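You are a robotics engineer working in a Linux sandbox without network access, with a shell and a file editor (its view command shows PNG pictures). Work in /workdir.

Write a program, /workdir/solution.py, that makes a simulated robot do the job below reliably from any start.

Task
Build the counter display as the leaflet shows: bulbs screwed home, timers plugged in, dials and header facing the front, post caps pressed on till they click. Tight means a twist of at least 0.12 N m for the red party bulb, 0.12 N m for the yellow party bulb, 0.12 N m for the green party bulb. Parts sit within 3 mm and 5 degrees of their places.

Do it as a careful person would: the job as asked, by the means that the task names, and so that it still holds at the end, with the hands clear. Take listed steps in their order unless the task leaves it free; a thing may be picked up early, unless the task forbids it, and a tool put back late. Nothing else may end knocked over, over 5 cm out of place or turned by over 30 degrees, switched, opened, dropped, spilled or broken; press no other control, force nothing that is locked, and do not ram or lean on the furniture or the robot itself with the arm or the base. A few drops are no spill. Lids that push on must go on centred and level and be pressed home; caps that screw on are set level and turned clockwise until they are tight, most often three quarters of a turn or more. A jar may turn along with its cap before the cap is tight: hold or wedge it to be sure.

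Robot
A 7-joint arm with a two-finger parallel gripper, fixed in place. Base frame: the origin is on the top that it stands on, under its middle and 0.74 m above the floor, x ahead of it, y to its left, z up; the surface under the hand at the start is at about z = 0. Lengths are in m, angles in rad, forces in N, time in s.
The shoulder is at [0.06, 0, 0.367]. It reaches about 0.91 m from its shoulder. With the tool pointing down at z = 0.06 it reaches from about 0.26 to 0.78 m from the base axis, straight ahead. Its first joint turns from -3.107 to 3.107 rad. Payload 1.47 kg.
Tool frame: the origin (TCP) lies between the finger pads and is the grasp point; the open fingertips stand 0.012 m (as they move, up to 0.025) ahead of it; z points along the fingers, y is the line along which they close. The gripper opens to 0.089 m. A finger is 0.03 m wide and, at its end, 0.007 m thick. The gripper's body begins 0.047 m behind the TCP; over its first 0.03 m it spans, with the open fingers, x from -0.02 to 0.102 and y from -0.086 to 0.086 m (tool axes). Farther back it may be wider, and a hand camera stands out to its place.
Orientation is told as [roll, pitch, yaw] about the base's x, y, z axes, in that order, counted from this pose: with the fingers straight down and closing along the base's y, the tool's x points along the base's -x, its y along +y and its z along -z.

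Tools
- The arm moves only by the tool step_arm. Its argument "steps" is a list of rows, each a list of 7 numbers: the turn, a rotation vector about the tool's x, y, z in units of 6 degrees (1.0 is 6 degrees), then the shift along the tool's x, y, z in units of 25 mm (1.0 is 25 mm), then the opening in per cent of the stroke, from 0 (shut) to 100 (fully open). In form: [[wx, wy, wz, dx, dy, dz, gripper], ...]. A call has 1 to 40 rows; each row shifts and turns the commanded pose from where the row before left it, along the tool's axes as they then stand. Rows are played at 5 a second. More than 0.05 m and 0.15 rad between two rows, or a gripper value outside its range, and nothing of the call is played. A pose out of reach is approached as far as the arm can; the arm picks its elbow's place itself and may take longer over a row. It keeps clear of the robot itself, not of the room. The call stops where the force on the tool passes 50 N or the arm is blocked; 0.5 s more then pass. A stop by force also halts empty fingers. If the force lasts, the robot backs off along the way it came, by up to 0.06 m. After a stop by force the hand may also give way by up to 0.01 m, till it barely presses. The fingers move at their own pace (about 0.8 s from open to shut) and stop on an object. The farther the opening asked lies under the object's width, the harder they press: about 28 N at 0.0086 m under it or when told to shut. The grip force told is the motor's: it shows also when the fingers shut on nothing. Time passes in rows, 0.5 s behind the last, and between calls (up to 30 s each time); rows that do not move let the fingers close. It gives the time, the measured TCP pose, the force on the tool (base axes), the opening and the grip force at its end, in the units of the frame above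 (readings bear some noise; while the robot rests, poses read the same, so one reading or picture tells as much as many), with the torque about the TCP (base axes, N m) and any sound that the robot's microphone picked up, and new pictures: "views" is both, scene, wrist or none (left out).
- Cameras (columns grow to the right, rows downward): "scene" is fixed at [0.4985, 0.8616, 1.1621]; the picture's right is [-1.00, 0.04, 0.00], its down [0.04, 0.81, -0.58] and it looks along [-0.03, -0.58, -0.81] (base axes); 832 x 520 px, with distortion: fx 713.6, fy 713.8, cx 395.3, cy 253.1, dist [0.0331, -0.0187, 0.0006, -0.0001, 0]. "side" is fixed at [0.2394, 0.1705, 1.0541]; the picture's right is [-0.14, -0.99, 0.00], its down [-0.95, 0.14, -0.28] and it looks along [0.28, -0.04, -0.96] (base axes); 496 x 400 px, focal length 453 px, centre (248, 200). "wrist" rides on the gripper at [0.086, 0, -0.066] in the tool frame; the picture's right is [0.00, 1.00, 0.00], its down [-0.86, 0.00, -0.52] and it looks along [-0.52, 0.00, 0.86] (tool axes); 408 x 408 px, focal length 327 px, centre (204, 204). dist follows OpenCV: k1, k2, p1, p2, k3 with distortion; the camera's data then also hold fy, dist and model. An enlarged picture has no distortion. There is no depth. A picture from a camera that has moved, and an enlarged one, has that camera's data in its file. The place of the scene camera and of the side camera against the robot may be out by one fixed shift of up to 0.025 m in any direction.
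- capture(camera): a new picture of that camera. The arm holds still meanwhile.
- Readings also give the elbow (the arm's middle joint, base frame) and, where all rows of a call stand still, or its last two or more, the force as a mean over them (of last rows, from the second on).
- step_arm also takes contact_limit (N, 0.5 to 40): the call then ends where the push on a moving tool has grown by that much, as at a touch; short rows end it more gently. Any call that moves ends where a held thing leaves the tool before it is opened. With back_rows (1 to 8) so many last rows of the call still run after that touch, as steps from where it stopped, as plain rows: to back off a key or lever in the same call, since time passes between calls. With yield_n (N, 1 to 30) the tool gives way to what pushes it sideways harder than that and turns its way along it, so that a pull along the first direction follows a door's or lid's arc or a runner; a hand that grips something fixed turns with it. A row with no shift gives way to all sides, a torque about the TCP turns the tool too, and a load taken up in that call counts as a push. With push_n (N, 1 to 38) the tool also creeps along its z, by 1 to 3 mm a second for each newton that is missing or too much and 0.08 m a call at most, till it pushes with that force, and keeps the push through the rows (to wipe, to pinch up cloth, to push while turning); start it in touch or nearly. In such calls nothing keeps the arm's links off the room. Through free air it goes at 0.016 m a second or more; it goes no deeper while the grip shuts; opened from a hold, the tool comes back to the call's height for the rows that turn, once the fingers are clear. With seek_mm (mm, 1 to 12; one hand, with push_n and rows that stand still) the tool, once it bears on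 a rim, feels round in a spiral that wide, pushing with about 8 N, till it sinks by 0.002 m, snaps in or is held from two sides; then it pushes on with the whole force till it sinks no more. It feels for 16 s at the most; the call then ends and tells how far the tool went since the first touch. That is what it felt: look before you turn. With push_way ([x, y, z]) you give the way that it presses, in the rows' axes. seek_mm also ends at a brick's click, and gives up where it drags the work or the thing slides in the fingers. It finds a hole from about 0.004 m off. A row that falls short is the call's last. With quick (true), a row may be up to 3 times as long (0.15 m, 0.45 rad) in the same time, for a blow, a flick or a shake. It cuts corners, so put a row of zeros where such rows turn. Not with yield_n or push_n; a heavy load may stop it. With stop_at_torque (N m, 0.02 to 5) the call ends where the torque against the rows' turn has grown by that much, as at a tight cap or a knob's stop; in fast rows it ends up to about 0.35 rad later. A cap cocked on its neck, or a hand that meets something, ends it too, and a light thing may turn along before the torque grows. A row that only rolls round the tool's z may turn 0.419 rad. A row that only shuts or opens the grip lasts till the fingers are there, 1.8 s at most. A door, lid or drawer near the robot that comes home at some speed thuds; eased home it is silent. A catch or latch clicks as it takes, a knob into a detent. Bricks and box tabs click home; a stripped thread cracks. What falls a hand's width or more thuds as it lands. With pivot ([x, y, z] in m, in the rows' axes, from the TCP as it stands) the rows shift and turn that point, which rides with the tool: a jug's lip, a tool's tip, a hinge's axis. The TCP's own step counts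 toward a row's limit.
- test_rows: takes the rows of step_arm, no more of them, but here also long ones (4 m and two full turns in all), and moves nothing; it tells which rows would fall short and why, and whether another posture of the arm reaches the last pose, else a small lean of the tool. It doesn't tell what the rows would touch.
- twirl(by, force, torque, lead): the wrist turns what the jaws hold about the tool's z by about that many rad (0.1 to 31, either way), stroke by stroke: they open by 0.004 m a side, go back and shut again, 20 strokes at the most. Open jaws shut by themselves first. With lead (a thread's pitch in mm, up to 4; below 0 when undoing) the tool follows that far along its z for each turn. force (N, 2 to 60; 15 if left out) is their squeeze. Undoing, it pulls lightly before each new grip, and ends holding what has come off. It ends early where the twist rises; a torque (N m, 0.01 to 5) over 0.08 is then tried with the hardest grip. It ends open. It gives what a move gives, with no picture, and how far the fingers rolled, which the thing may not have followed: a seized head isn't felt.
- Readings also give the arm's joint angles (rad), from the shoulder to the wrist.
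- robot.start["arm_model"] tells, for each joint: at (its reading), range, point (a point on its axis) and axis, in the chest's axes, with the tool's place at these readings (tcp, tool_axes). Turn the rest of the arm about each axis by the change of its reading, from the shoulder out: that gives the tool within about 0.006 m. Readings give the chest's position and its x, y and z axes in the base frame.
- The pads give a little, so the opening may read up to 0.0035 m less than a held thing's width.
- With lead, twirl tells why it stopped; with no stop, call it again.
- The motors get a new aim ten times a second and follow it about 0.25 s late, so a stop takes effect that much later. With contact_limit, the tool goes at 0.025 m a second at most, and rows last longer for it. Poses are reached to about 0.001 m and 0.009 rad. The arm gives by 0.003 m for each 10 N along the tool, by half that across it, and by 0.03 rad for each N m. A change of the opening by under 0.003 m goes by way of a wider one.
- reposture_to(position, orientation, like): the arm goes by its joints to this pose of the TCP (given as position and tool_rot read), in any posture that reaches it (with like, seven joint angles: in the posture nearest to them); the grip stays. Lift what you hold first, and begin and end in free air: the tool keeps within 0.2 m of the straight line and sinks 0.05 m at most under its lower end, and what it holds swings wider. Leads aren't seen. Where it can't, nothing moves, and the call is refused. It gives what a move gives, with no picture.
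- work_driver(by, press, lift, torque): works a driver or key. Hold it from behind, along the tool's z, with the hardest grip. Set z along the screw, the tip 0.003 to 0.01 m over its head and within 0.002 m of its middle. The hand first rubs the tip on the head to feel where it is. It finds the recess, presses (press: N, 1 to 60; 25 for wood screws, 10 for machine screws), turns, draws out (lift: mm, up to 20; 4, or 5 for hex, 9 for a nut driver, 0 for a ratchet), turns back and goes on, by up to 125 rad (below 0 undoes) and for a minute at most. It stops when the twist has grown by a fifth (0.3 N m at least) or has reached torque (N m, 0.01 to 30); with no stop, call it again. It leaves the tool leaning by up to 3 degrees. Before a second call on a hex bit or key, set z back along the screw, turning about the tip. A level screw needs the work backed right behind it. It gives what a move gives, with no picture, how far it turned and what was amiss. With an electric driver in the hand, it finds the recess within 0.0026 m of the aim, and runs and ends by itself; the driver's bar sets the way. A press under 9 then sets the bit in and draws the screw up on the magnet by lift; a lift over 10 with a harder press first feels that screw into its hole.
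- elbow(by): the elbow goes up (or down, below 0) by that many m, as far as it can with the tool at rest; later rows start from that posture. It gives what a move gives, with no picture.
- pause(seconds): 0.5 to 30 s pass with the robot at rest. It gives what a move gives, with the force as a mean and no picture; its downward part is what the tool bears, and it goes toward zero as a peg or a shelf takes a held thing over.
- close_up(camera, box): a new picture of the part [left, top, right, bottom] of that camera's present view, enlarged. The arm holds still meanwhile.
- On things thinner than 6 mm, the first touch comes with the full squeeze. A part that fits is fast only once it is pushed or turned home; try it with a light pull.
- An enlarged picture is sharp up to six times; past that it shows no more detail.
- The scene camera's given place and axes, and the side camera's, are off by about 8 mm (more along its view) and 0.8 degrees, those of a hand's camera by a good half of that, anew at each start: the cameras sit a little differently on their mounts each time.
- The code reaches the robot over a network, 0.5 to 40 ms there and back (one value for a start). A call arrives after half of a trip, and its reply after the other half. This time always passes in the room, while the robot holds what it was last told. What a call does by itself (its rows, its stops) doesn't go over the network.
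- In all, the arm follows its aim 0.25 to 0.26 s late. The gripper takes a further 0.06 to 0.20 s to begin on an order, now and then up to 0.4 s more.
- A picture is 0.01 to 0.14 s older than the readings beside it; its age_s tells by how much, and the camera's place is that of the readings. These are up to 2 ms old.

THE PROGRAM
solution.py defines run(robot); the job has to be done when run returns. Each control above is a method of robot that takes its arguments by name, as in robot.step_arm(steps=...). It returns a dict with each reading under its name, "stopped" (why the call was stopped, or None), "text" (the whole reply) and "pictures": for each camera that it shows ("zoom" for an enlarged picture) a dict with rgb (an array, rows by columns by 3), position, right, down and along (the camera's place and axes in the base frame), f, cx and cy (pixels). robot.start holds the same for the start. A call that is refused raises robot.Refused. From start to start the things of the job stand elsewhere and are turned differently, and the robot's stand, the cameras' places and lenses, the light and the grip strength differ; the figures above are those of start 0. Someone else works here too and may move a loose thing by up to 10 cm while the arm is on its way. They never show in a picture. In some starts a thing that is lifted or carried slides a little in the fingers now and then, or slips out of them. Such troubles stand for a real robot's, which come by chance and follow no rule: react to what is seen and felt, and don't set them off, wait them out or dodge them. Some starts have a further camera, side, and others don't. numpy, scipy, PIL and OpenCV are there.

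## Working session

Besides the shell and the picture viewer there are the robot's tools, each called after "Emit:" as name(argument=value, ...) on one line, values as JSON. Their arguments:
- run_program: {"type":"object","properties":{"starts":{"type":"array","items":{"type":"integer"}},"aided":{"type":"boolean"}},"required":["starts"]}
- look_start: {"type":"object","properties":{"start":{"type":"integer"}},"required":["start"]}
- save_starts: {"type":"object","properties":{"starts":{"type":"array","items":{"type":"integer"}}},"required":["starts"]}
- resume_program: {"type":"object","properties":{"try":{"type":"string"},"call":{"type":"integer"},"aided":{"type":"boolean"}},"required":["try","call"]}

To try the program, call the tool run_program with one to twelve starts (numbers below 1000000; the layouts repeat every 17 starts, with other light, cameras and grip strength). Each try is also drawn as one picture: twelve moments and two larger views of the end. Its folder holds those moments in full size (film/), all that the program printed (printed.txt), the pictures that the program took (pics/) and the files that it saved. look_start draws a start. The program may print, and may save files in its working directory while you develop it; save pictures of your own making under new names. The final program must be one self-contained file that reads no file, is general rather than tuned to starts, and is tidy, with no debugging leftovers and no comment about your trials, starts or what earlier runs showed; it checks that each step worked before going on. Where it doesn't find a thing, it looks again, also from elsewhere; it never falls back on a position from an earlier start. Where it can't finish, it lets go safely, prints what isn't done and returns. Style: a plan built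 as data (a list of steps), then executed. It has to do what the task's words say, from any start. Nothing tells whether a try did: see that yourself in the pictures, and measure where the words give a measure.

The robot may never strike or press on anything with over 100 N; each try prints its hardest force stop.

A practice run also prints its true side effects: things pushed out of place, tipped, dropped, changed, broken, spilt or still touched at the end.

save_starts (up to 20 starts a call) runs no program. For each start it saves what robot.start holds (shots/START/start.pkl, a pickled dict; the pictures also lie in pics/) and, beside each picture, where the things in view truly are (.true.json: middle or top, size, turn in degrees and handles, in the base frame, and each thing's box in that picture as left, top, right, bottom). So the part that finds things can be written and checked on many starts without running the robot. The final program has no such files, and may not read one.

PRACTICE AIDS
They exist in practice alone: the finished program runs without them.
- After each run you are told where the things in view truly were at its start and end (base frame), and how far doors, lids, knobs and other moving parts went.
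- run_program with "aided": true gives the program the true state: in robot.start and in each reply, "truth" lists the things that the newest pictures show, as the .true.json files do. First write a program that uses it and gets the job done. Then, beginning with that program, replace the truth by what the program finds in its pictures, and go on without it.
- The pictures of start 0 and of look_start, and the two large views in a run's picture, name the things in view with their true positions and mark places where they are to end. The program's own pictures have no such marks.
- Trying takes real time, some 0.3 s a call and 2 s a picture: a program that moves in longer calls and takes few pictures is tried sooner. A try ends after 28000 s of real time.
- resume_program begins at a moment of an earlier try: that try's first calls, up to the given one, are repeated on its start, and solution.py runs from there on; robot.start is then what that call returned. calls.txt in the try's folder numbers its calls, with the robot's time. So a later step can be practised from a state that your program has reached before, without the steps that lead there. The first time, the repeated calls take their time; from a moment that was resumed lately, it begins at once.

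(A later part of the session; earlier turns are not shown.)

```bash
s=s.replace("    depth = 0.009\n    push = 12\n","    depth, push = 0.009, 12\n    BUTTON, PRESS = 0.018 * Z, 20\n")
s=s.replace("    depth = 0.142\n    push = 8\n","    depth, push = 0.142, 8\n")
open(p,'w').write(s)
E
cat > dev/aid.py <<'E'
import pickle,time,traceback
np.set_printoptions(suppress=True,precision=1,linewidth=170)
LAY=[(.4428,.0809,-135),(.4074,.0452,-135),(.256,.12,-90),(.256,.32,-90),(.256,-.18,-90),(.256,.02,-90)]
NAMES={**{k:c+' party bulb' for c,k in BULBS.items()},**{k:c+' price ticket' for c,k in TICKETS.items()},TIMER:'dial timer',POST:'grooved post',HEADER:'header board',CAP:'post cap'}
MID={Bulb:.0392,Timer:.028,Ticket:.018,Post:.0885,Header:.065,Cap:.009}
class Spy:
    """Logs what truly happens."""
    def __init__(self,robot):
        self._r=robot;self.start=robot.start;self.Refused=robot.Refused;self.n=0;self.things=[dict(t) for t in robot.start.get('truth',[])];self.rel=None;self.time=0;self.builder=None;self.t0=time.time();self.pics=0
    def __getattr__(self,name):
        f=getattr(self._r,name)
        def call(**kw):
            self.n+=1;self.pics+=name in('capture','close_up')
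            try: r=f(**kw)
            except self.Refused as e: print('  ~refused',self.n,name,str(e)[:200]);raise
            self.watch(name,r);return r
        return call
    def kit(self,p): 
        K=self.builder.cell.board;return (1000*apply(inv(K),p)).round() if K is not None else p
    def watch(self,name,r):
        self.time=r.get('time',self.time)
        if r.get('heard'): print('  ~heard',self.n,name,r['heard'])
        if r.get('stopped') and 'as much as was asked' not in r['stopped'] and 'torque asked' not in r['stopped']: print('  ~stopped',self.n,name,r['stopped'][:150])
        if 'truth' not in r: return
        cell=self.builder.cell;arm=cell.arm
        tool=pose(r['position'], Rotation.from_euler('xyz', r['tool_rot']).as_rotvec()) @ DOWN if 'position' in r else arm.tool
        held=cell.held;used=set()
        if held is None: self.rel=None
        for t in r['truth']:
            same=[(norm(np.subtract(o['centre'],t['centre'])),i) for i,o in enumerate(self.things) if o['name']==t['name'] and i not in used]
            rel=apply(inv(tool),t['centre'])
            inhand=held is not None and NAMES[held.kind]==t['name'] and norm(rel-apply(cell.hold,MID[type(held.kind)]*Z))<0.035
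            if inhand and self.rel is not None: i=self.rel[0]
            else:
                same=[x for x in same if self.rel is None or x[1]!=self.rel[0]] or same
                if not same or (min(same)[0]>0.03 and len([o for o in self.things if o['name']==t['name']])<sum(NAMES[k]==t['name'] for k,_ in HOMES)): self.things.append(dict(t));used.add(len(self.things)-1);continue
                i=min(same)[1]
            used.add(i);o=self.things[i];d=norm(np.subtract(o['centre'],t['centre']))
            if inhand:
                if self.rel is None: self.rel=(i,rel)
                if norm(rel-self.rel[1])>0.0025: print('  ~slide',self.n,name,t['name'],(1000*(rel-self.rel[1])).round(1),'tilt',t['tilt']);self.rel=(i,rel)
            elif (d>0.0045 or abs(t['tilt']-o['tilt'])>3) and name!='twirl': print('  ~moved',self.n,name,'t=%.0f'%self.time,t['name'],self.kit(o['centre']),'->',self.kit(t['centre']),'yaw',o['yaw'],t['yaw'],'tilt',t['tilt'],'tcp',self.kit(tool[:3,3]))
            self.things[i]=dict(t)
    def err(self,part):
        c=apply(part.pose,MID[type(part.kind)]*Z);ts=[t for t in self.things if t['name']==NAMES[part.kind]]
        if not ts: return ''
        t=min(ts,key=lambda t:norm(c-t['centre']));yaw=np.arctan2(part.pose[1,0],part.pose[0,0])
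        per=2*np.pi/len(part.kind.alike);dy=(yaw-t['yaw']*DEG+per/2)%per-per/2
        return 'err %s yaw %s tilt %.1f/%d'%(1000*(c-t['centre']),'-' if isinstance(part.kind,Bulb) else round(dy/DEG),tilt_of(part.pose)/DEG,t['tilt'])
def wrap_method(cls,name,after):
    f=getattr(cls,name)
    def g(self,*a,**k):
        r=f(self,*a,**k);after(self,r,*a);return r
    setattr(cls,name,g)
SPY=None;LAST={};DUMP=[]
_fit=fit
def fit(*a,**k):
    LAST['fit']=r=_fit(*a,**k);return r
_View=View.__init__
def _vi(self,picture,*a):
    _View(self,picture,*a);self.n=SPY.n if SPY else 0;self.picture=picture
View.__init__=_vi
def dump(tag,eyes,views,part):
    cell=eyes.cell;ix=lambda p:None if p is None else cell.parts.index(p)
    pickle.dump(dict(tag=tag,views=[(v.picture,v.fingers) for v in views],mount=eyes.mount,balance=eyes.balance,kit=cell.kit,board=cell.board,poses=[p.pose for p in cell.parts],fitted=[p.fitted for p in cell.parts],part=ix(part),held=ix(cell.held),hold=cell.hold,tool=cell.arm.tool,gap=cell.arm.gap,truth=[dict(t) for t in SPY.things]),open('d%04d_%s%s.pkl'%(views[0].n,tag,'' if part is None else ix(part)),'wb'))
_spot=Eyes.spot
def spot(self,part,view):
    dump('spot',self,[view],part);t=time.process_time();r=_spot(self,part,view);q=settle(view,part.kind,part.pose,0)[1]
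    print(' spot',view.n,NAMES[part.kind],r,SPY.err(part),'sup %.2f n %d'%(q.support,q.count),'cpu %.1f'%(time.process_time()-t));return r
Eyes.spot=spot
_view=Eyes.view
def view_(self,box=None):
    v=_view(self,box);DUMP.append(v);del DUMP[:-4];return v
Eyes.view=view_
_ch=Eyes.check_hold
def ch(self):
    h=self.cell.hold;r=_ch(self);cell=self.cell;h2=cell.hold;cell.hold=h;dump('hold',self,[v for v in DUMP if v.n>=r.n],cell.held);cell.hold=h2
    cell.held.pose=self.arm.tool@cell.hold
    print(' hold',r.n,'foot shift',1000*(cell.hold-h)[:3,3],'turn',turn_of(cell.hold@inv(h))/DEG,SPY.err(cell.held),'sup %.2f n %d'%(LAST['fit'].support,LAST['fit'].count));return r
Eyes.check_hold=ch
_cp=Eyes.check_plinth
def cp(self,view):
    k=self.cell.kit;_cp(self,view);d=1000*(inv(k)@self.cell.kit)[:2,3]
    if norm(d)>0.5 or LAST['fit'].support<0.5: print('  plinth',d,'sup %.2f n %d'%(LAST['fit'].support,LAST['fit'].count))
Eyes.check_plinth=cp
wrap_method(Builder,'choose',lambda s,r,step:print(' choose',SPY.n,None if r[0] is None else 'lean %d roll %d'%(round(tilt_of(r[1].tool@DOWN)/DEG),round(r[1].roll/DEG))))
wrap_method(Builder,'push_home',lambda s,r,step,mouth:print(' sunk',SPY.n,'%.1f of %.1f'%(1000*s.sunk(mouth),1000*step.kind.depth)))
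_mis=misplacement
def misplacement(part,goal):
    r=_mis(part,goal);dump('confirm',SPY.builder.eyes,DUMP[-1:],part);print(' confirm',SPY.n,'%.2f'%r,SPY.err(part),'sup %.2f n %d'%(LAST['fit'].support,LAST['fit'].count));return r
_put=Builder.put
def put(self,*a,**k):
    r=_put(self,*a,**k)
    if not r: print('  touch',SPY.n,'foot',1000*apply(inv(self.cell.kit),(self.arm.tool@self.cell.hold)[:3,3]))
    return r
Builder.put=put
wrap_method(Eyes,'align',lambda s,r,views:print(' align',len(views),'sup %.2f n %d'%(r.support,r.count),'kit',1000*s.cell.kit[:2,3],'%.2f'%(np.arctan2(s.cell.kit[1,0],s.cell.kit[0,0])/DEG),'mount',1000*s.mount[:3,3],1000*turn_of(s.mount)))
def setup(robot):
    global SPY
    SPY=Spy(robot);SPY.builder=b=Builder(SPY);return b
def run(robot):
    builder=setup(robot);plan=make_plan();builder.eyes.survey(HOMES);bad=[]
    for step in plan:
        if ONLY and not any(w in step.title for w in ONLY): continue
        print('==',step.title,'call',SPY.n,'t=%.0f'%SPY.time)
        if not builder.perform(step):
            bad.append(step.title)
            if builder.cell.held: builder.put_back()
    print('\n'*40+' '*2900+'NOT DONE',bad,'real',round(time.time()-SPY.t0),'pics',SPY.pics)
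ONLY=()
E
bash dev/build.sh dev/aid.py; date
```

```text
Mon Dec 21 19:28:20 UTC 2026
```

Emit:
run_program(starts=[9], aided=true)

```text
start 9: the program ran to its end; ended at 1301 s after 618 calls; force stops 1, the hardest at 53 N; side effects: none; picture: runs/015_start9/film.png
truly, at the start (base frame, m): grooved post middle [0.694, 0.289, 0.098], turned -135.0 degrees; grooved post middle [0.764, 0.218, 0.098], turned -135.0 degrees; header board middle [0.786, 0.296, 0.074], turned -45.0 degrees; red price ticket middle [0.697, 0.172, 0.027], turned -135.0 degrees; yellow price ticket middle [0.747, 0.123, 0.027], turned -135.0 degrees; green price ticket middle [0.648, 0.222, 0.027], turned -135.0 degrees; post cap middle [0.63, 0.331, 0.018], turned -135.0 degrees; post cap middle [0.598, 0.274, 0.018], turned -139.0 degrees; red party bulb middle [0.383, -0.206, 0.048], turned -135.0 degrees; yellow party bulb middle [0.255, -0.079, 0.048], turned -135.0 degrees; green party bulb middle [0.319, -0.142, 0.048], turned -135.0 degrees; dial timer middle [0.199, -0.185, 0.04], turned -135.0 degrees; dial timer middle [0.291, -0.277, 0.04], turned -135.0 degrees; display leaflet middle [0.683, -0.16, 0.133], turned -135.0 degrees; display kit board middle [0.492, 0.031, 0.019], turned -135.0 degrees; display plinth middle [0.443, 0.081, 0.04], turned -135.0 degrees
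truly, at the end (base frame, m): grooved post middle [0.575, 0.119, 0.124], turned -135.0 degrees; grooved post middle [0.405, -0.051, 0.124], turned 45.0 degrees; header board middle [0.785, 0.294, 0.074], turned -45.0 degrees; red price ticket middle [0.447, 0.178, 0.057], turned -134.0 degrees; yellow price ticket middle [0.395, 0.126, 0.057], turned -135.0 degrees; green price ticket middle [0.345, 0.077, 0.053], turned 45.0 degrees; post cap middle [0.63, 0.332, 0.018], turned -135.0 degrees; post cap middle [0.598, 0.274, 0.018], turned -139.0 degrees; red party bulb middle [0.498, 0.128, 0.083], turned -74.0 degrees; yellow party bulb middle [0.447, 0.077, 0.083], turned -105.0 degrees; green party bulb middle [0.396, 0.027, 0.083], turned -105.0 degrees; dial timer middle [0.323, -0.007, 0.066], turned -135.0 degrees; dial timer middle [0.533, 0.202, 0.067], turned -135.0 degrees; display plinth middle [0.443, 0.081, 0.04], turned -135.0 degrees; display kit board middle [0.492, 0.031, 0.019], turned -135.0 degrees; shipping label middle [0.819, 0.475, 0.075], turned -135.0 degrees
                                                                                                                                                                                                                                                                                                                                                                                                                                                                                                                                                                                                                                                                                                                                                                                                                                                                                                                                                                                                                                                                                                                                                                                                                                                                                                                                           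                                                                                                                                                                                                                                                                                                                                                                                                                                                                                                                                                                                                                                                                                                                                                                                                                                                                                                                                                                                                                                                                                                                                                  NOT DONE ['slide in the header', 'press on the left cap', 'press on the right cap'] real 1476 pics 198
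```

```bash
cd /workdir && wc runs/015_start9/printed.txt && wc -l dev/src/*.py dev/aid.py && cut -c1-220 runs/015_start9/printed.txt | grep -v '^\s*$' | head -250
```

```text
  387  4794 24688 runs/015_start9/printed.txt
   85 dev/src/00_head.py
  146 dev/src/10_kin.py
  101 dev/src/20_arm.py
  245 dev/src/30_vision.py
  100 dev/src/40_kit.py
  233 dev/src/50_parts.py
  131 dev/src/60_cell.py
  230 dev/src/70_eyes.py
  288 dev/src/80_build.py
   39 dev/src/90_main.py
  110 dev/aid.py
 1708 total
 align 2 sup 0.95 n 350 kit [443.1  81. ] -135.05 mount [ 1.8 -3.3 -2. ] [ 5.7 -6.4 -1.4]
 align 3 sup 0.95 n 454 kit [442.   81.3] -134.68 mount [ 1.2 -2.4 -2.3] [ 7.9 -1.8 -7. ]
 align 4 sup 0.96 n 670 kit [443.  81.] -135.01 mount [ 1.2 -2.9 -2.5] [ 6.6 -4.5 -1.4]
 align 5 sup 0.95 n 782 kit [443.   80.8] -135.12 mount [ 1.5 -2.6 -2.6] [ 7.5 -5.9 -0.4]
 align 6 sup 0.95 n 854 kit [443.   80.8] -135.12 mount [ 1.5 -2.5 -2.6] [ 7.6 -5.8 -0.5]
 align 6 sup 0.95 n 854 kit [443.   80.8] -135.12 mount [ 1.5 -2.5 -2.6] [ 7.6 -5.8 -0.5]
 spot 5 red party bulb True err [-0.3 -0.9 -5.9] yaw - tilt 0.0/0 sup 1.00 n 48 cpu 0.1
 spot 5 yellow party bulb True err [ -4.7   2.5 -11.9] yaw - tilt 0.0/0 sup 1.00 n 48 cpu 0.1
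 spot 5 green party bulb True err [-1.9 -0.4 -9.3] yaw - tilt 0.0/0 sup 1.00 n 48 cpu 0.1
 spot 5 dial timer True err [-0.2  1.1 -1. ] yaw 1 tilt 1.0/0 sup 0.94 n 95 cpu 0.2
 spot 5 dial timer True err [-1.2 -0.4 -3.6] yaw 0 tilt 0.2/0 sup 0.94 n 96 cpu 0.2
 spot 13 red price ticket True err [ 3.1  2.5 -4.6] yaw -1 tilt 1.9/0 sup 1.00 n 58 cpu 0.1
 spot 13 yellow price ticket True err [ 1.1  0.1 -2.6] yaw 0 tilt 2.1/0 sup 0.91 n 53 cpu 0.1
 spot 13 green price ticket True err [3.4 6.7 2.1] yaw 0 tilt 9.6/0 sup 0.81 n 47 cpu 0.1
 spot 13 grooved post True err [ 1.2  1.2 -2.2] yaw 0 tilt 0.1/0 sup 0.90 n 92 cpu 0.4
 spot 13 grooved post True err [ 2.   0.8 -0. ] yaw 1 tilt 0.1/0 sup 0.88 n 91 cpu 0.3
 spot 13 header board True err [ 2.2  1.3 -1.3] yaw 0 tilt 0.7/0 sup 0.94 n 81 cpu 0.2
 spot 13 post cap True err [ 2.2  8.3 -9.9] yaw 0 tilt 0.2/0 sup 0.76 n 38 cpu 0.1
 spot 13 post cap True err [  0.8   6.5 -10.8] yaw -1 tilt 0.4/0 sup 0.82 n 41 cpu 1.3
== screw in the red bulb call 13 t=35
 choose 15 lean 0 roll 0
 spot 18 red party bulb True err [ 0.   0.2 -0.2] yaw - tilt 0.0/0 sup 1.00 n 48 cpu 0.2
 choose 20 lean 0 roll 0
 spot 22 red party bulb True err [ 0.2  0.5 -0.3] yaw - tilt 0.0/0 sup 1.00 n 48 cpu 0.1
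 hold 28 foot shift [ 0.   0.7 -0.5] turn [-0.5 -0.8 -0. ] err [ 0.7 -0.5  0.1] yaw - tilt 1.1/1 sup 0.71 n 90
 sunk 32 11.7 of 11.5
 confirm 36 0.47 err [ 1.  -0.2  0.6] yaw - tilt 0.0/0 sup 0.98 n 47
== screw in the yellow bulb call 36 t=155
 choose 38 lean 15 roll 0
 spot 42 yellow party bulb True err [0.6 0.6 0.3] yaw - tilt 0.9/0 sup 0.97 n 57 cpu 0.2
 choose 44 lean 15 roll 0
 spot 46 yellow party bulb True err [0.5 1.1 0.7] yaw - tilt 0.9/0 sup 0.98 n 58 cpu 0.2
 hold 52 foot shift [-1.4  0.2  0.9] turn [ 0.1 -1.8 -0. ] err [-0.5 -0.   0.8] yaw - tilt 1.8/1 sup 0.60 n 75
  plinth [-0.4 -0.3] sup 0.98 n 112
 sunk 56 11.6 of 11.5
 confirm 65 0.34 err [ 1.3  0.7 -0.8] yaw - tilt 0.0/0 sup 1.00 n 48
== screw in the green bulb call 65 t=268
 choose 67 lean 0 roll 0
 spot 71 green party bulb True err [ 0.8  0.2 -0.6] yaw - tilt 0.0/0 sup 1.00 n 48 cpu 0.1
 choose 73 lean 0 roll 0
 spot 75 green party bulb True err [ 1.1  0.  -0.7] yaw - tilt 0.0/0 sup 1.00 n 48 cpu 0.1
 hold 81 foot shift [ 1.2 -0.5 -0.3] turn [0.7 0.  0. ] err [0.3 0.5 0.1] yaw - tilt 0.6/1 sup 0.74 n 96
  plinth [-0.3  0.6] sup 0.99 n 106
 sunk 85 11.8 of 11.5
 confirm 89 0.29 err [ 1.   1.2 -0.9] yaw - tilt 0.0/0 sup 1.00 n 48
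== plug in the left timer call 89 t=385
 choose 91 lean 0 roll 0
 spot 93 dial timer True err [-0.1  1.  -0.1] yaw 0 tilt 0.1/0 sup 0.79 n 80 cpu 0.1
 hold 99 foot shift [0.6 0.2 0.2] turn [0.1 0.8 0. ] err [ 0.6  0.4 -0.2] yaw 0 tilt 0.7/0 sup 0.90 n 65
  touch 101 foot [-148.1  -21.9   51.4]
 sunk 102 14.3 of 19.0
  ~moved 109 step_arm t=424 dial timer [-149.  -22.   71.] -> [-149.  -20.   70.] yaw -135.0 -135.0 tilt 6 tcp [-149.    0.  116.]
  ~stopped 110 step_arm stopped in row 5: the force on the tool passed its limit at 53 N (the readings are from after the stop); the commanded pose is now the measured one
 confirm 113 1.44 err [ 0.1 -0.1  0.1] yaw 0 tilt 0.3/0 sup 0.93 n 94
 confirm 115 1.57 err [ 0.1 -0.3  0.6] yaw 0 tilt 0.4/0 sup 0.93 n 94
 confirm 117 1.39 err [-0.3 -0.7  0.1] yaw 0 tilt 0.7/0 sup 0.93 n 94
 confirm 119 1.49 err [ 0.3 -0.2  0.2] yaw 0 tilt 0.7/0 sup 0.93 n 93
plug in the left timer: it does not sit in its place
 choose 121 lean 0 roll 0
 spot 124 dial timer True err [ 0.1 -0.   0.3] yaw 0 tilt 0.4/0 sup 0.91 n 91 cpu 0.1
 hold 129 foot shift [0.8 0.2 0.5] turn [ 0.1  1.4 -0.1] err [ 0.3 -0.5  0.3] yaw 0 tilt 1.3/0 sup 0.99 n 72
  touch 131 foot [-148.3  -22.1   52. ]
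 sunk 132 15.0 of 19.0
  ~heard 139 step_arm snap
 confirm 142 0.48 err [ 0.1 -0.4 -0. ] yaw 0 tilt 0.7/1 sup 0.92 n 94
== plug in the right timer call 142 t=486
 choose 148 lean 0 roll 0
 spot 152 dial timer True err [ 0.2  0.8 -0.3] yaw 0 tilt 0.2/0 sup 0.83 n 84 cpu 0.2
 hold 158 foot shift [ 1.6  0.2 -0.3] turn [-0.   0.8  0. ] err [ 0.5 -0.3 -0. ] yaw 0 tilt 0.8/0 sup 0.90 n 70
  ~heard 161 step_arm snap
 sunk 161 19.2 of 19.0
 confirm 164 0.32 err [0.5 0.8 0.2] yaw 0 tilt 0.0/0 sup 0.89 n 90
== slot in the red ticket call 164 t=514
 choose 166 lean 12 roll 0
 spot 170 red price ticket True err [ 2.1  0.6 -0.5] yaw 0 tilt 2.6/0 sup 0.83 n 48 cpu 0.1
 choose 172 lean 12 roll 0
 spot 174 red price ticket True err [ 1.6  1.  -0.5] yaw 0 tilt 0.3/0 sup 0.67 n 39 cpu 0.5
 hold 180 foot shift [-2.6 -0.   2.8] turn [-0.  -4.2  0.1] err [ 3.1  2.3 -2.1] yaw 0 tilt 4.3/0 sup 0.93 n 43
 hold 183 foot shift [-0.2 -0.   0.1] turn [ 0.  -0.4  0. ] err [ 2.5  2.7 -2.9] yaw 0 tilt 0.6/4 sup 1.00 n 47
  touch 186 foot [-72.4 -66.7  38.8]
 sunk 189 5.4 of 9.2
  ~moved 190 step_arm t=548 red price ticket [-69. -65.  60.] -> [-71. -66.  57.] yaw -135.0 -134.0 tilt 11 tcp [-68. -66.  85.]
 confirm 192 0.92 err [ 0.1 -0.3 -1.4] yaw -1 tilt 0.2/11 sup 1.00 n 52
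== slot in the yellow ticket call 192 t=549
 choose 194 lean 12 roll 0
 spot 198 yellow price ticket True err [ 1.3  1.1 -1.6] yaw 0 tilt 0.3/0 sup 0.95 n 55 cpu 0.2
 hold 204 foot shift [-3.   0.   1.4] turn [-0.  -4.8  0. ] err [ 2.4  2.1 -2.5] yaw 0 tilt 4.8/0 sup 1.00 n 51
 hold 208 foot shift [-0.8 -0.1  0.6] turn [ 0.1 -1.5  0. ] err [ 2.9  2.3 -2.9] yaw 0 tilt 1.4/5 sup 0.98 n 44
  touch 211 foot [ -0.2 -65.5  38.2]
 sunk 214 6.0 of 9.2
  ~moved 215 step_arm t=581 yellow price ticket [  4. -66.  59.] -> [  2. -66.  57.] yaw -135.0 -135.0 tilt 11 tcp [  4. -66.  84.]
 confirm 217 0.76 err [ 3.6  3.1 -4.7] yaw 0 tilt 0.2/11 sup 1.00 n 34
== slot in the green ticket call 217 t=582
 choose 219 lean 0 roll 0
 spot 223 green price ticket True err [ 1.2  0.6 -0.8] yaw 180 tilt 0.6/0 sup 0.83 n 48 cpu 0.4
 choose 225 lean 0 roll 0
 spot 228 green price ticket True err [ 0.9  0.2 -0.7] yaw 180 tilt 0.2/0 sup 1.00 n 58 cpu 0.1
 hold 234 foot shift [-1.  -0.   0.5] turn [ 0.1 -1.6  0. ] err [-0.7 -0.4 -1.2] yaw 180 tilt 1.7/0 sup 1.00 n 55
  touch 237 foot [ 72.1 -66.6  41.3]
  touch 240 foot [ 73.6 -65.7  39.5]
 sunk 241 9.9 of 9.2
 confirm 244 0.37 err [-0.1 -0.5 -0.3] yaw 180 tilt 0.5/0 sup 1.00 n 36
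== stand up the left post call 244 t=624
 choose 246 lean 12 roll 0
 spot 250 grooved post True err [ 0.1  1.  -3.9] yaw -1 tilt 0.9/0 sup 0.94 n 75 cpu 0.5
 hold 256 foot shift [-0.7  0.2  0.3] turn [-0.1  0.1  0. ] err [-0.  -0.  -4.6] yaw 0 tilt 0.1/1 sup 0.78 n 74
 sunk 261 39.1 of 35.0
 confirm 264 2.32 err [ 4.5  4.3 -3.5] yaw 0 tilt 4.9/0 sup 0.55 n 48
 confirm 267 4.72 err [13.9  0.9  1.9] yaw 0 tilt 5.1/0 sup 0.59 n 52
 confirm 271 1.78 err [ 4.4 -2.7 -2.1] yaw 2 tilt 0.5/0 sup 0.48 n 48
 confirm 275 0.85 err [ 2.3  0.9 -0.8] yaw 0 tilt 1.2/0 sup 0.63 n 67
== stand up the right post call 275 t=688
 choose 277 lean 12 roll 0
 spot 281 grooved post True err [-0.8  0.5  0.4] yaw -1 tilt 1.2/0 sup 0.81 n 86 cpu 0.5
 hold 286 foot shift [-1.9 -0.2  0.1] turn [ 0.2 -0.7 -0. ] err [-0.6 -1.2  1.3] yaw 1 tilt 0.8/1 sup 0.84 n 98
 sunk 291 34.0 of 35.0
 confirm 294 0.76 err [-1.4 -0.9 -1.5] yaw 0 tilt 0.6/0 sup 0.60 n 52
== slide in the header call 294 t=718
 choose 298 lean 30 roll 9
 spot 300 header board True err [ 1.4 -0.6 -1.4] yaw 0 tilt 0.2/0 sup 0.97 n 72 cpu 0.2
slide in the header: the fingers did not close on the part
 choose 306 lean 42 roll 9
 spot 308 header board True err [-0.6  3.6 -8.5] yaw 0 tilt 2.6/3 sup 0.93 n 242 cpu 0.4
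 choose 312 lean 30 roll 6
 spot 315 header board True err [ 1.9  1.4 -4.6] yaw 0 tilt 2.6/3 sup 0.97 n 280 cpu 0.5
 choose 319 lean 30 roll 6
 spot 321 header board True err [-12.5  16.   -9.3] yaw 0 tilt 3.1/3 sup 0.90 n 251 cpu 0.5
 choose 323 lean 30 roll 6
 spot 325 header board True err [-7.5 11.  -7.6] yaw 0 tilt 3.3/3 sup 0.92 n 274 cpu 0.5
 choose 327 lean 30 roll 6
 spot 329 header board True err [-16.1  20.4  -8.8] yaw 0 tilt 3.4/3 sup 0.95 n 280 cpu 0.5
slide in the header: it cannot be picked up
 choose 331 lean 30 roll 6
 spot 333 header board True err [-8.1 12.  -9. ] yaw 0 tilt 3.3/3 sup 0.97 n 281 cpu 0.5
 choose 335 lean 30 roll 6
 spot 337 header board True err [-9.3 13.6 -7.9] yaw 0 tilt 3.4/3 sup 0.94 n 278 cpu 0.6
slide in the header: the fingers did not close on the part
 choose 343 lean 30 roll 6
 spot 345 header board True err [-4.6 17.8 -7.2] yaw 0 tilt 6.3/0 sup 0.92 n 254 cpu 0.6
 choose 347 lean 30 roll 6
 spot 349 header board True err [-17.9  32.2  -7.3] yaw 0 tilt 6.6/0 sup 0.91 n 250 cpu 0.5
 choose 351 lean 30 roll 3
 spot 353 header board True err [-13.4  27.5  -8. ] yaw 0 tilt 6.5/0 sup 0.90 n 270 cpu 0.6
 choose 355 lean 30 roll 3
 spot 357 header board True err [-12.9  27.1  -8.9] yaw 0 tilt 6.4/0 sup 0.92 n 276 cpu 0.5
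slide in the header: the fingers did not close on the part
 choose 363 lean 30 roll 3
 spot 365 header board True err [-15.6  28.5  -8. ] yaw 0 tilt 6.3/0 sup 0.89 n 262 cpu 0.4
slide in the header: the fingers did not close on the part
 choose 371 lean 30 roll 3
 spot 373 header board True err [-14.6  26.2  -7.8] yaw 0 tilt 6.1/0 sup 0.91 n 269 cpu 0.3
slide in the header: the fingers did not close on the part
== press on the left cap call 377 t=829
 choose 377 None
 spot 380 post cap True err [-2.9  0.3 -8.2] yaw -1 tilt 4.8/0 sup 0.98 n 49 cpu 0.1
 spot 382 post cap True err [-2.2  0.2 -6.1] yaw 0 tilt 2.4/0 sup 0.86 n 43 cpu 0.1
 choose 382 None
 spot 384 post cap True err [-2.   0.7 -7.5] yaw 0 tilt 5.7/0 sup 0.92 n 46 cpu 0.1
 spot 386 post cap True err [-3.   0.7 -7.8] yaw 0 tilt 6.7/0 sup 0.98 n 49 cpu 0.1
 choose 386 None
 spot 388 post cap True err [-2.4  0.6 -7.4] yaw 0 tilt 7.6/0 sup 0.98 n 49 cpu 0.1
 spot 390 post cap True err [-3.1  0.8 -8.7] yaw 0 tilt 7.1/0 sup 0.98 n 49 cpu 0.1
 choose 390 None
 spot 392 post cap True err [-2.   0.5 -6.5] yaw -1 tilt 7.8/0 sup 0.98 n 49 cpu 0.1
 spot 394 post cap True err [-3.1  0.7 -8.9] yaw -1 tilt 7.2/0 sup 0.98 n 49 cpu 0.1
 choose 394 None
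 spot 396 post cap True err [-2.9  0.9 -8. ] yaw -1 tilt 8.9/0 sup 0.98 n 49 cpu 0.1
 spot 398 post cap True err [-3.   0.7 -8.2] yaw 0 tilt 7.3/0 sup 1.00 n 50 cpu 0.1
press on the left cap: it cannot be picked up
 choose 398 None
 spot 400 post cap True err [-2.1  0.8 -6.3] yaw -1 tilt 8.7/0 sup 0.98 n 49 cpu 0.1
 spot 402 post cap True err [-3.2  0.9 -8.2] yaw 0 tilt 7.1/0 sup 0.98 n 49 cpu 0.1
 choose 402 None
 spot 404 post cap True err [-2.9  0.7 -8.5] yaw -1 tilt 9.0/0 sup 0.98 n 49 cpu 0.1
 spot 406 post cap True err [-3.   0.6 -8.3] yaw -1 tilt 6.9/0 sup 0.98 n 49 cpu 0.1
 choose 406 None
 spot 408 post cap True err [-2.5  0.6 -8. ] yaw -1 tilt 8.4/0 sup 0.98 n 49 cpu 0.1
 spot 410 post cap True err [-3.   0.7 -8. ] yaw 0 tilt 7.1/0 sup 0.98 n 49 cpu 0.1
 choose 410 None
 spot 412 post cap True err [-2.7  0.9 -8.7] yaw -1 tilt 8.6/0 sup 0.98 n 49 cpu 0.1
 spot 414 post cap True err [-3.1  0.9 -8.5] yaw 0 tilt 7.0/0 sup 0.98 n 49 cpu 0.1
 choose 414 None
 spot 416 post cap True err [-2.7  0.7 -8.5] yaw 0 tilt 7.9/0 sup 0.98 n 49 cpu 0.1
 spot 418 post cap True err [-3.1  0.8 -7.8] yaw 0 tilt 6.9/0 sup 1.00 n 50 cpu 0.1
press on the left cap: it cannot be picked up
 choose 418 None
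 spot 420 post cap True err [-2.5  0.8 -7.6] yaw -1 tilt 8.4/0 sup 0.98 n 49 cpu 0.1
 spot 422 post cap True err [-2.6  0.7 -6.8] yaw 0 tilt 6.9/0 sup 1.00 n 50 cpu 0.1
 choose 422 None
 spot 424 post cap True err [-2.3  0.4 -6.8] yaw 0 tilt 7.5/0 sup 0.98 n 49 cpu 0.1
 spot 426 post cap True err [-2.6  0.6 -7.1] yaw 0 tilt 7.1/0 sup 0.98 n 49 cpu 0.1
 choose 426 None
 spot 428 post cap True err [-2.2  1.1 -7.9] yaw -1 tilt 8.1/0 sup 0.96 n 48 cpu 0.2
 spot 430 post cap True err [-3.2  0.4 -7.4] yaw 0 tilt 6.2/0 sup 0.98 n 49 cpu 0.2
 choose 430 None
 spot 432 post cap True err [-2.3  0.8 -7.2] yaw 0 tilt 7.8/0 sup 0.98 n 49 cpu 0.1
 spot 434 post cap True err [-2.2  0.6 -6.5] yaw 0 tilt 7.2/0 sup 0.98 n 49 cpu 0.2
 choose 434 None
 spot 436 post cap True err [-2.9  0.7 -9.2] yaw -1 tilt 8.1/0 sup 0.98 n 49 cpu 0.2
 spot 438 post cap True err [-3.1  0.6 -8.3] yaw -1 tilt 7.3/0 sup 0.98 n 49 cpu 0.1
press on the left cap: it cannot be picked up
 choose 438 None
 spot 440 post cap True err [-2.9  1.2 -9. ] yaw -1 tilt 8.3/0 sup 0.92 n 46 cpu 0.1
 spot 442 post cap True err [-2.5  0.6 -6.4] yaw 0 tilt 7.3/0 sup 1.00 n 50 cpu 0.1
 choose 442 None
 spot 444 post cap True err [-2.7  0.9 -8.6] yaw -1 tilt 8.3/0 sup 0.98 n 49 cpu 0.2
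 spot 446 post cap True err [-2.7  0.8 -7. ] yaw 0 tilt 7.3/0 sup 0.98 n 49 cpu 0.2
 choose 446 None
 spot 448 post cap True err [-2.4  0.4 -7.4] yaw -1 tilt 7.3/0 sup 0.98 n 49 cpu 0.2
 spot 450 post cap True err [-2.4  0.6 -6.1] yaw 0 tilt 7.0/0 sup 0.96 n 48 cpu 0.1
 choose 450 None
 spot 452 post cap True err [-2.6  0.6 -8. ] yaw -1 tilt 8.0/0 sup 0.98 n 49 cpu 0.2
 spot 454 post cap True err [-2.8  0.8 -7.2] yaw -1 tilt 7.3/0 sup 1.00 n 50 cpu 0.2
 choose 454 None
 spot 456 post cap True err [-2.5  0.8 -8.5] yaw -1 tilt 8.2/0 sup 0.98 n 49 cpu 0.2
 spot 458 post cap True err [-3.1  0.9 -8.7] yaw -1 tilt 7.4/0 sup 0.98 n 49 cpu 0.2
press on the left cap: it cannot be picked up
 choose 458 None
 spot 460 post cap True err [ -3.2   0.7 -10.4] yaw -1 tilt 7.6/0 sup 0.96 n 48 cpu 0.2
 spot 462 post cap True err [-2.7  0.6 -7. ] yaw 0 tilt 7.2/0 sup 1.00 n 50 cpu 0.2
 choose 462 None
 spot 464 post cap True err [-2.6  0.7 -8.6] yaw -1 tilt 8.2/0 sup 0.92 n 46 cpu 0.1
 spot 466 post cap True err [-2.4  0.7 -7.4] yaw 0 tilt 6.9/0 sup 0.98 n 49 cpu 0.2
 choose 466 None
 spot 468 post cap True err [-2.7  0.7 -9.2] yaw -1 tilt 7.1/0 sup 0.98 n 49 cpu 0.1
 spot 470 post cap True err [-3.4  0.5 -7.8] yaw 0 tilt 7.0/0 sup 1.00 n 50 cpu 0.1
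 choose 470 None
 spot 472 post cap True err [-2.3  0.8 -7.5] yaw -1 tilt 8.5/0 sup 0.98 n 49 cpu 0.2
 spot 474 post cap True err [-3.1  0.7 -8.5] yaw 0 tilt 6.9/0 sup 0.96 n 48 cpu 0.1
 choose 474 None
 spot 476 post cap True err [-2.6  0.9 -8.7] yaw -1 tilt 8.2/0 sup 0.96 n 48 cpu 0.1
 spot 478 post cap True err [-3.5  0.9 -9.4] yaw 0 tilt 7.1/0 sup 0.98 n 49 cpu 0.1
press on the left cap: it cannot be picked up
 choose 478 None
 spot 480 post cap True err [-2.3  0.8 -7. ] yaw -1 tilt 7.8/0 sup 0.98 n 49 cpu 0.1
 spot 482 post cap True err [-3.1  0.6 -8.7] yaw 0 tilt 6.0/0 sup 0.98 n 49 cpu 0.2
 choose 482 None
 spot 484 post cap True err [-2.6  0.7 -8.5] yaw -1 tilt 8.5/0 sup 0.98 n 49 cpu 0.1
 spot 486 post cap True err [-2.9  0.6 -8.8] yaw -1 tilt 6.9/0 sup 1.00 n 50 cpu 0.1
 choose 486 None
 spot 488 post cap True err [-2.8  0.9 -8.5] yaw -1 tilt 8.0/0 sup 1.00 n 50 cpu 0.1
 spot 490 post cap True err [-3.2  0.7 -8.8] yaw 0 tilt 6.9/0 sup 0.88 n 44 cpu 0.2
 choose 490 None
 spot 492 post cap True err [-2.1  0.5 -6.9] yaw -1 tilt 8.3/0 sup 0.98 n 49 cpu 0.1
 spot 494 post cap True err [-3.4  0.7 -9.4] yaw -1 tilt 6.5/0 sup 0.96 n 48 cpu 0.1
 choose 494 None
 spot 496 post cap True err [-2.7  1.  -8.6] yaw -2 tilt 8.2/0 sup 0.98 n 49 cpu 0.2
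 spot 498 post cap True err [-3.5  0.5 -9.9] yaw 0 tilt 6.9/0 sup 0.98 n 49 cpu 0.2
press on the left cap: it cannot be picked up
== press on the right cap call 498 t=1071
```

```bash
cd /workdir && cat dev/src/00_head.py dev/src/10_kin.py dev/src/20_arm.py
```

```text
"""Builds the counter display: bulbs, timers, tickets, posts, header and caps.

The kit frame has its origin on the table under the plinth's middle, x to the right as seen from the front,
y to the back and z up.  Poses are 4 x 4 matrices; lengths are in m, angles in rad, forces in N.
"""
import itertools
from dataclasses import dataclass, field

import cv2
import numpy as np
from numpy.linalg import inv, norm
from scipy.ndimage import gaussian_filter1d, map_coordinates
from scipy.spatial.transform import Rotation

DEG = np.pi / 180
X, Y, Z = np.eye(3)


class Trouble(Exception):
    """A step did not work out; it may be tried again."""


class Lost(Trouble):
    """The part has left the fingers."""


# ---------------------------------------------------------------- poses

def pose(shift=(0, 0, 0), turn=(0, 0, 0)):
    T = np.eye(4)
    T[:3, :3] = Rotation.from_rotvec(turn).as_matrix()
    T[:3, 3] = shift
    return T


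def spin(axis, angle):
    return pose(turn=np.multiply(axis, angle))


def turn_of(T):
    return Rotation.from_matrix(T[..., :3, :3]).as_rotvec()


def apply(T, points):
    return np.asarray(points) @ T[:3, :3].T + T[:3, 3]


def unit(v):
    return v / np.maximum(norm(v, axis=-1, keepdims=True), 1e-12)


def raised(T, height):
    return pose(height * Z) @ T


def between(A, B, share):
    T = A @ pose(turn=share * turn_of(inv(A) @ B))
    T[:3, 3] = A[:3, 3] + share * (B[:3, 3] - A[:3, 3])
    return T


def apart(A, B):
    """Distance and angle between two poses."""
    return norm(A[:3, 3] - B[:3, 3]), norm(turn_of(inv(A) @ B))


def tilt_of(T):
    return np.arccos(np.clip(T[2, 2], -1, 1))


def wrap(angle):
    return (angle + np.pi) % (2 * np.pi) - np.pi


DOWN = spin(Y, np.pi)


def hand_pose(at, side, lean=0.0):
    """Fingers down at a point, the camera towards the azimuth `side`.

    A positive lean turns the hand about its closing line so that the camera rises.
    """
    return pose(at, (side + np.pi) * Z) @ DOWN @ spin(Y, lean)


# ---------------------------------------------------------------- the robot's body and what it must keep clear of

STROKE = 0.089
CAMERA_IN_TOOL = pose((0.0863, 0, -0.0668)) @ spin(Y, -31.12 * DEG) @ spin(Z, np.pi / 2)


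def tip_reach(gap):
    """How far the fingertips stand ahead of the tool's origin at this opening."""
    return np.sqrt(0.055 ** 2 - (gap / 2 - 0.009) ** 2) - 0.030


def grid(xs, ys, zs, radius):
    return [(*centre, radius) for centre in itertools.product(xs, ys, zs)]


def finger_balls(gap):
    tip, half = tip_reach(gap), gap / 2
    return np.array(
        grid((-0.012, -0.004, 0.004, 0.012), (-half - 0.004, half + 0.004), tip - np.arange(0.004, 0.04, 0.007), 0.004)
        + grid((-0.007, 0.007), (-half - 0.011, half + 0.011), (tip - 0.046,), 0.009)
        + grid((-0.004, 0.004), (-half - 0.024, half + 0.024), (tip - 0.061,), 0.011)
        + grid((0,), (-0.052 - half / 2, 0.052 + half / 2), (-0.066,), 0.013))


PALM_BALLS = np.array(
    grid((0,), (-0.033, -0.011, 0.011, 0.033), (-0.068,), 0.023)
    + grid((0,), (-0.025, 0, 0.025), (-0.095, -0.122), 0.033)
    + grid((-0.040,), (-0.008, 0.008), (-0.085, -0.105), 0.019)
    + [(0.093, 0, -0.079, 0.022), (0.072, 0, -0.102, 0.010), (0.056, 0, -0.114, 0.010),
       (0, 0, -0.160, 0.045), (0, 0, -0.200, 0.047), (0, 0, -0.247, 0.055)])


def hand_balls(gap):
    """The hand as balls (x, y, z, radius) in the tool frame."""
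    return np.vstack([finger_balls(gap), PALM_BALLS])


def finger_blocks(gap):
    """The fingers as they hide things from the hand camera."""
    tip = tip_reach(gap)
    return [block((0, side * (gap / 2 + out), tip - back), half) for side in (-1, 1) for out, back, half in (
        (0.004, 0.020, (0.0165, 0.0045, 0.021)), (0.012, 0.040, (0.012, 0.009, 0.017)),
        (0.030, 0.070, (0.018, 0.026, 0.020)))]


def block(centre, half, rounding=0.0):
    """A box with rounded edges; `half` does not include the rounding."""
    return pose(centre), np.array(half, float), rounding


def moved(T, blocks):
    return [(T @ B, half, rounding) for B, half, rounding in blocks]


def clearance(centres, radii, blocks):
    """The least gap between balls (..., n, 3) and blocks."""
    least = np.full(centres.shape[:-2], 1.0)
    for B, half, rounding in blocks:
        out = np.abs((centres - B[:3, 3]) @ B[:3, :3]) - half
        gaps = norm(np.maximum(out, 0), axis=-1) + np.minimum(out.max(-1), 0) - rounding - radii
        least = np.minimum(least, gaps.min(-1))
    return least


def carried(poses, balls):
    return np.einsum('nij,kj->nki', poses[:, :3, :3], balls[:, :3]) + poses[:, None, :3, 3]


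STAND = [block((0, 0.047, 0.085), (0.14, 0.173, 0.015)), block((-0.11, 0.175, 0.7), (0, 0, 0.6), 0.04),
         block((0.06, 0, 0.23), (0, 0, 0.13), 0.06)]


class Chain:
    """Kinematics of the arm, for many postures at a time."""

    def __init__(self, start):
        model, chest = start['arm_model'], np.array(start['chest position'])
        self.at = np.array(model['at'])
        self.low, self.high = np.array(model['range']).T
        self.points = np.array(model['point']) + chest
        self.axes = unit(np.array(model['axis']))
        self.tool = np.eye(4)
        self.tool[:3, :3] = Rotation.from_matrix(np.array(model['tool_axes']).T).as_matrix()
        self.tool[:3, 3] = np.array(model['tcp']) + chest
        self.shoulder = self.points[1]

    def forward(self, q):
        """Tool poses, and a point on each joint's axis with its direction."""
        T = np.tile(np.eye(4), (len(q), 1, 1))
        points, axes = np.zeros((2, len(q), 7, 3))
        for i, (point, axis) in enumerate(zip(self.points, self.axes)):
            points[:, i] = T[:, :3, :3] @ point + T[:, :3, 3]
            axes[:, i] = T[:, :3, :3] @ axis
            K, angle = np.cross(np.eye(3), axis), (q[:, i] - self.at[i])[:, None, None]
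            T[:, :3, :3] = T[:, :3, :3] @ (np.eye(3) + np.sin(angle) * K + (1 - np.cos(angle)) * (K @ K))
            T[:, :3, 3] = points[:, i] - T[:, :3, :3] @ point
        return T @ self.tool, points, axes

    def solve(self, goals, q=None):
        """Postures for the goal poses with the elbow up, or else near the given ones; and which were reached.

        The elbow may be folded a little past its end: in a straight move the arm makes up for that by swinging it out.
        """
        fresh = q is None
        if fresh:
            q = np.tile((0, 0, 0, 2.0, 0, 1.1, 0), (len(goals), 1))
            wrists = goals[:, :3, 3] - 0.27 * goals[:, :3, 2] - self.shoulder
            q[:, 0] = np.arctan2(wrists[:, 1], wrists[:, 0])
            across = self.forward(q)[0][:, :3, :3].transpose(0, 2, 1) @ goals[:, :3, 0, None]
            q[:, 6] = np.arctan2(across[:, 1, 0], across[:, 0, 0])
        q = np.array(q, float)
        for step in range(30):
            easing = fresh and step < 15
            T, points, axes = self.forward(q)
            turn = Rotation.from_matrix(goals[:, :3, :3] @ T[:, :3, :3].transpose(0, 2, 1)).as_rotvec()
            error = np.hstack([goals[:, :3, 3] - T[:, :3, 3], 0.3 * turn])
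            reached = norm(error, axis=1) < 1e-4
            if reached.all() and not easing:
                break
            J = np.concatenate([np.cross(axes, T[:, None, :3, 3] - points), 0.3 * axes], axis=2).transpose(0, 2, 1)
            wish = -easing * q * (0, 0, 0.3, 0, 0.1, 0, 0)
            rest = np.linalg.solve(J @ J.transpose(0, 2, 1) + 1e-4 * np.eye(6), error[..., None] - J @ wish[..., None])
            change = wish + (J.transpose(0, 2, 1) @ rest)[..., 0]
            q += change / np.maximum(np.abs(change).max(1, keepdims=True) / 0.4, 1)
            q[:, :6] = np.clip(q[:, :6], self.low[:6], self.high[:6] + (0, 0, 0, 0.06, 0, 0))
            if easing:
                q[:, 6] = wrap(q[:, 6])
        return q, reached & (np.abs(q[:, 6]) < self.high[6]) & (np.abs(q[:, 4]) < 1.9)

    def body(self, q, balls):
        """Centres and radii of the balls that stand for the forearm and for what the tool carries."""
        T, points, axes = self.forward(q)
        forearm = points[:, 5, None] - axes[:, 4, None] * np.arange(0, 0.31, 0.06)[:, None]
        centres = np.concatenate([forearm, points[:, 3, None], carried(T, balls)], axis=1)
        return centres, np.r_[np.full(7, 0.06), balls[:, 3]]

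    def awkwardness(self, q):
        """Grows near the joints' ends, with the elbow or forearm turned out and with the arm stretched straight."""
        wrist = self.forward(q)[1][:, 5]
        span = norm(self.points[3] - self.shoulder) + norm(self.points[5] - self.points[3])
        stretch = np.maximum(norm(wrist - self.shoulder, axis=1) - span + 0.03, 0) / 0.03
        folded = np.maximum(q[:, 3] - self.high[3] + 0.2, 0) / 0.2
        rolled = np.maximum(np.abs(q[:, 6]) - 0.8 * self.high[6], 0) / (0.2 * self.high[6])
        return 2 * stretch ** 2 + folded ** 2 + 2 * rolled ** 2 + 0.2 * q[:, 2] ** 2 + 0.1 * q[:, 4] ** 2


# ---------------------------------------------------------------- moving the arm

NO_LOAD = np.zeros((0, 4))


class Arm:
    """Drives the robot and keeps its latest readings."""

    def __init__(self, robot):
        self.robot = robot
        self.chain = Chain(robot.start)
        self.opening = STROKE
        self.load = NO_LOAD
        self.width = 0.0
        self.clicked = False
        self.note(robot.start)

    def note(self, reply):
        self.tool = pose(reply['position'], Rotation.from_euler('xyz', reply['tool_rot']).as_rotvec()) @ DOWN
        self.q = np.array(reply['joint angles'])
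        self.gap = reply['finger_gap']
        self.force = np.array(reply.get('mean force', reply['force']))
        self.stopped = reply['stopped']
        self.clicked |= any(sound in str(reply.get('heard')) for sound in ('snap', 'click'))
        if self.gap < 0.55 * self.width:
            raise Lost('the part has left the fingers')

    def balls(self):
        return np.vstack([hand_balls(max(self.gap, self.opening)), self.load])

    def rows(self, goals, pace=0.04, turn=0.13):
        """Rows that lead from the present pose through the goals, with at most `pace` and `turn` a row."""
        rows, here = [], self.tool
        for goal in goals:
            distance, angle = apart(here, goal)
            count, start = max(1, int(np.ceil(max(distance / pace, angle / turn)))), here
            for i in range(count):
                there = between(start, goal, (i + 1) / count)
                step, here = inv(here) @ there, there
                rows.append([*(turn_of(step) / (6 * DEG)).tolist(), *(step[:3, 3] / 0.025).tolist(), self.per_cent()])
        return rows

    def per_cent(self):
        return float(np.clip(100 * self.opening / STROKE, 0, 100))

    def still(self, count=1):
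        return [[0, 0, 0, 0, 0, 0, self.per_cent()]] * count

    def play(self, rows, **options):
        """Plays rows; True if they ran to their end."""
        for first in range(0, len(rows), 40):
            self.note(self.robot.step_arm(steps=rows[first:first + 40], **options))
            if self.stopped:
                return False
        return True

    def move(self, *goals, pace=0.04, turn=0.13, **options):
        return self.play(self.rows(goals, pace, turn), **options)

    def glide(self, *goals, pace=0.03):
        """A move through free air."""
        if not self.move(*goals, pace=pace):
            raise Trouble(f'the arm was stopped on its way: {self.stopped}')

    def can_move(self, *goals):
        return 'would fall short' not in self.robot.test_rows(steps=self.rows(goals, 0.1, 0.5))

    def can_reach(self, goal):
        text = self.robot.test_rows(steps=self.rows([goal], 4, 4))['text']
        return 'every row is in reach' in text or 'another posture of the arm reaches' in text

    def set_opening(self, opening):
        self.opening, self.width = opening, 0.0
        self.play(self.still())

    def picture(self, box=None):
        """A picture of the hand camera.  Its place also gives the tool's pose, more exactly than the readings do."""
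        if box is None:
            picture = self.robot.capture(camera='wrist')['pictures']['wrist']
        else:
            picture = self.robot.close_up(camera='wrist', box=box)['pictures']['zoom']
        self.tool = camera_pose(picture) @ inv(CAMERA_IN_TOOL)
        return picture

    def reposture(self, q):
        goal = self.chain.forward(q[None])[0][0]
        orientation = Rotation.from_matrix((goal @ DOWN)[:3, :3]).as_euler('xyz')
        try:
            self.note(self.robot.reposture_to(position=goal[:3, 3].tolist(), orientation=orientation.tolist(),
                                              like=q.tolist()))
        except self.robot.Refused as refusal:
            raise Trouble(f'the arm cannot go there: {refusal}') from None
        if self.stopped:
            raise Trouble(f'the arm was stopped on its way: {self.stopped}')


def camera_pose(picture):
    axes = np.array([picture['right'], picture['down'], picture['along']]).T
    return pose(picture['position'], Rotation.from_matrix(axes).as_rotvec())
```

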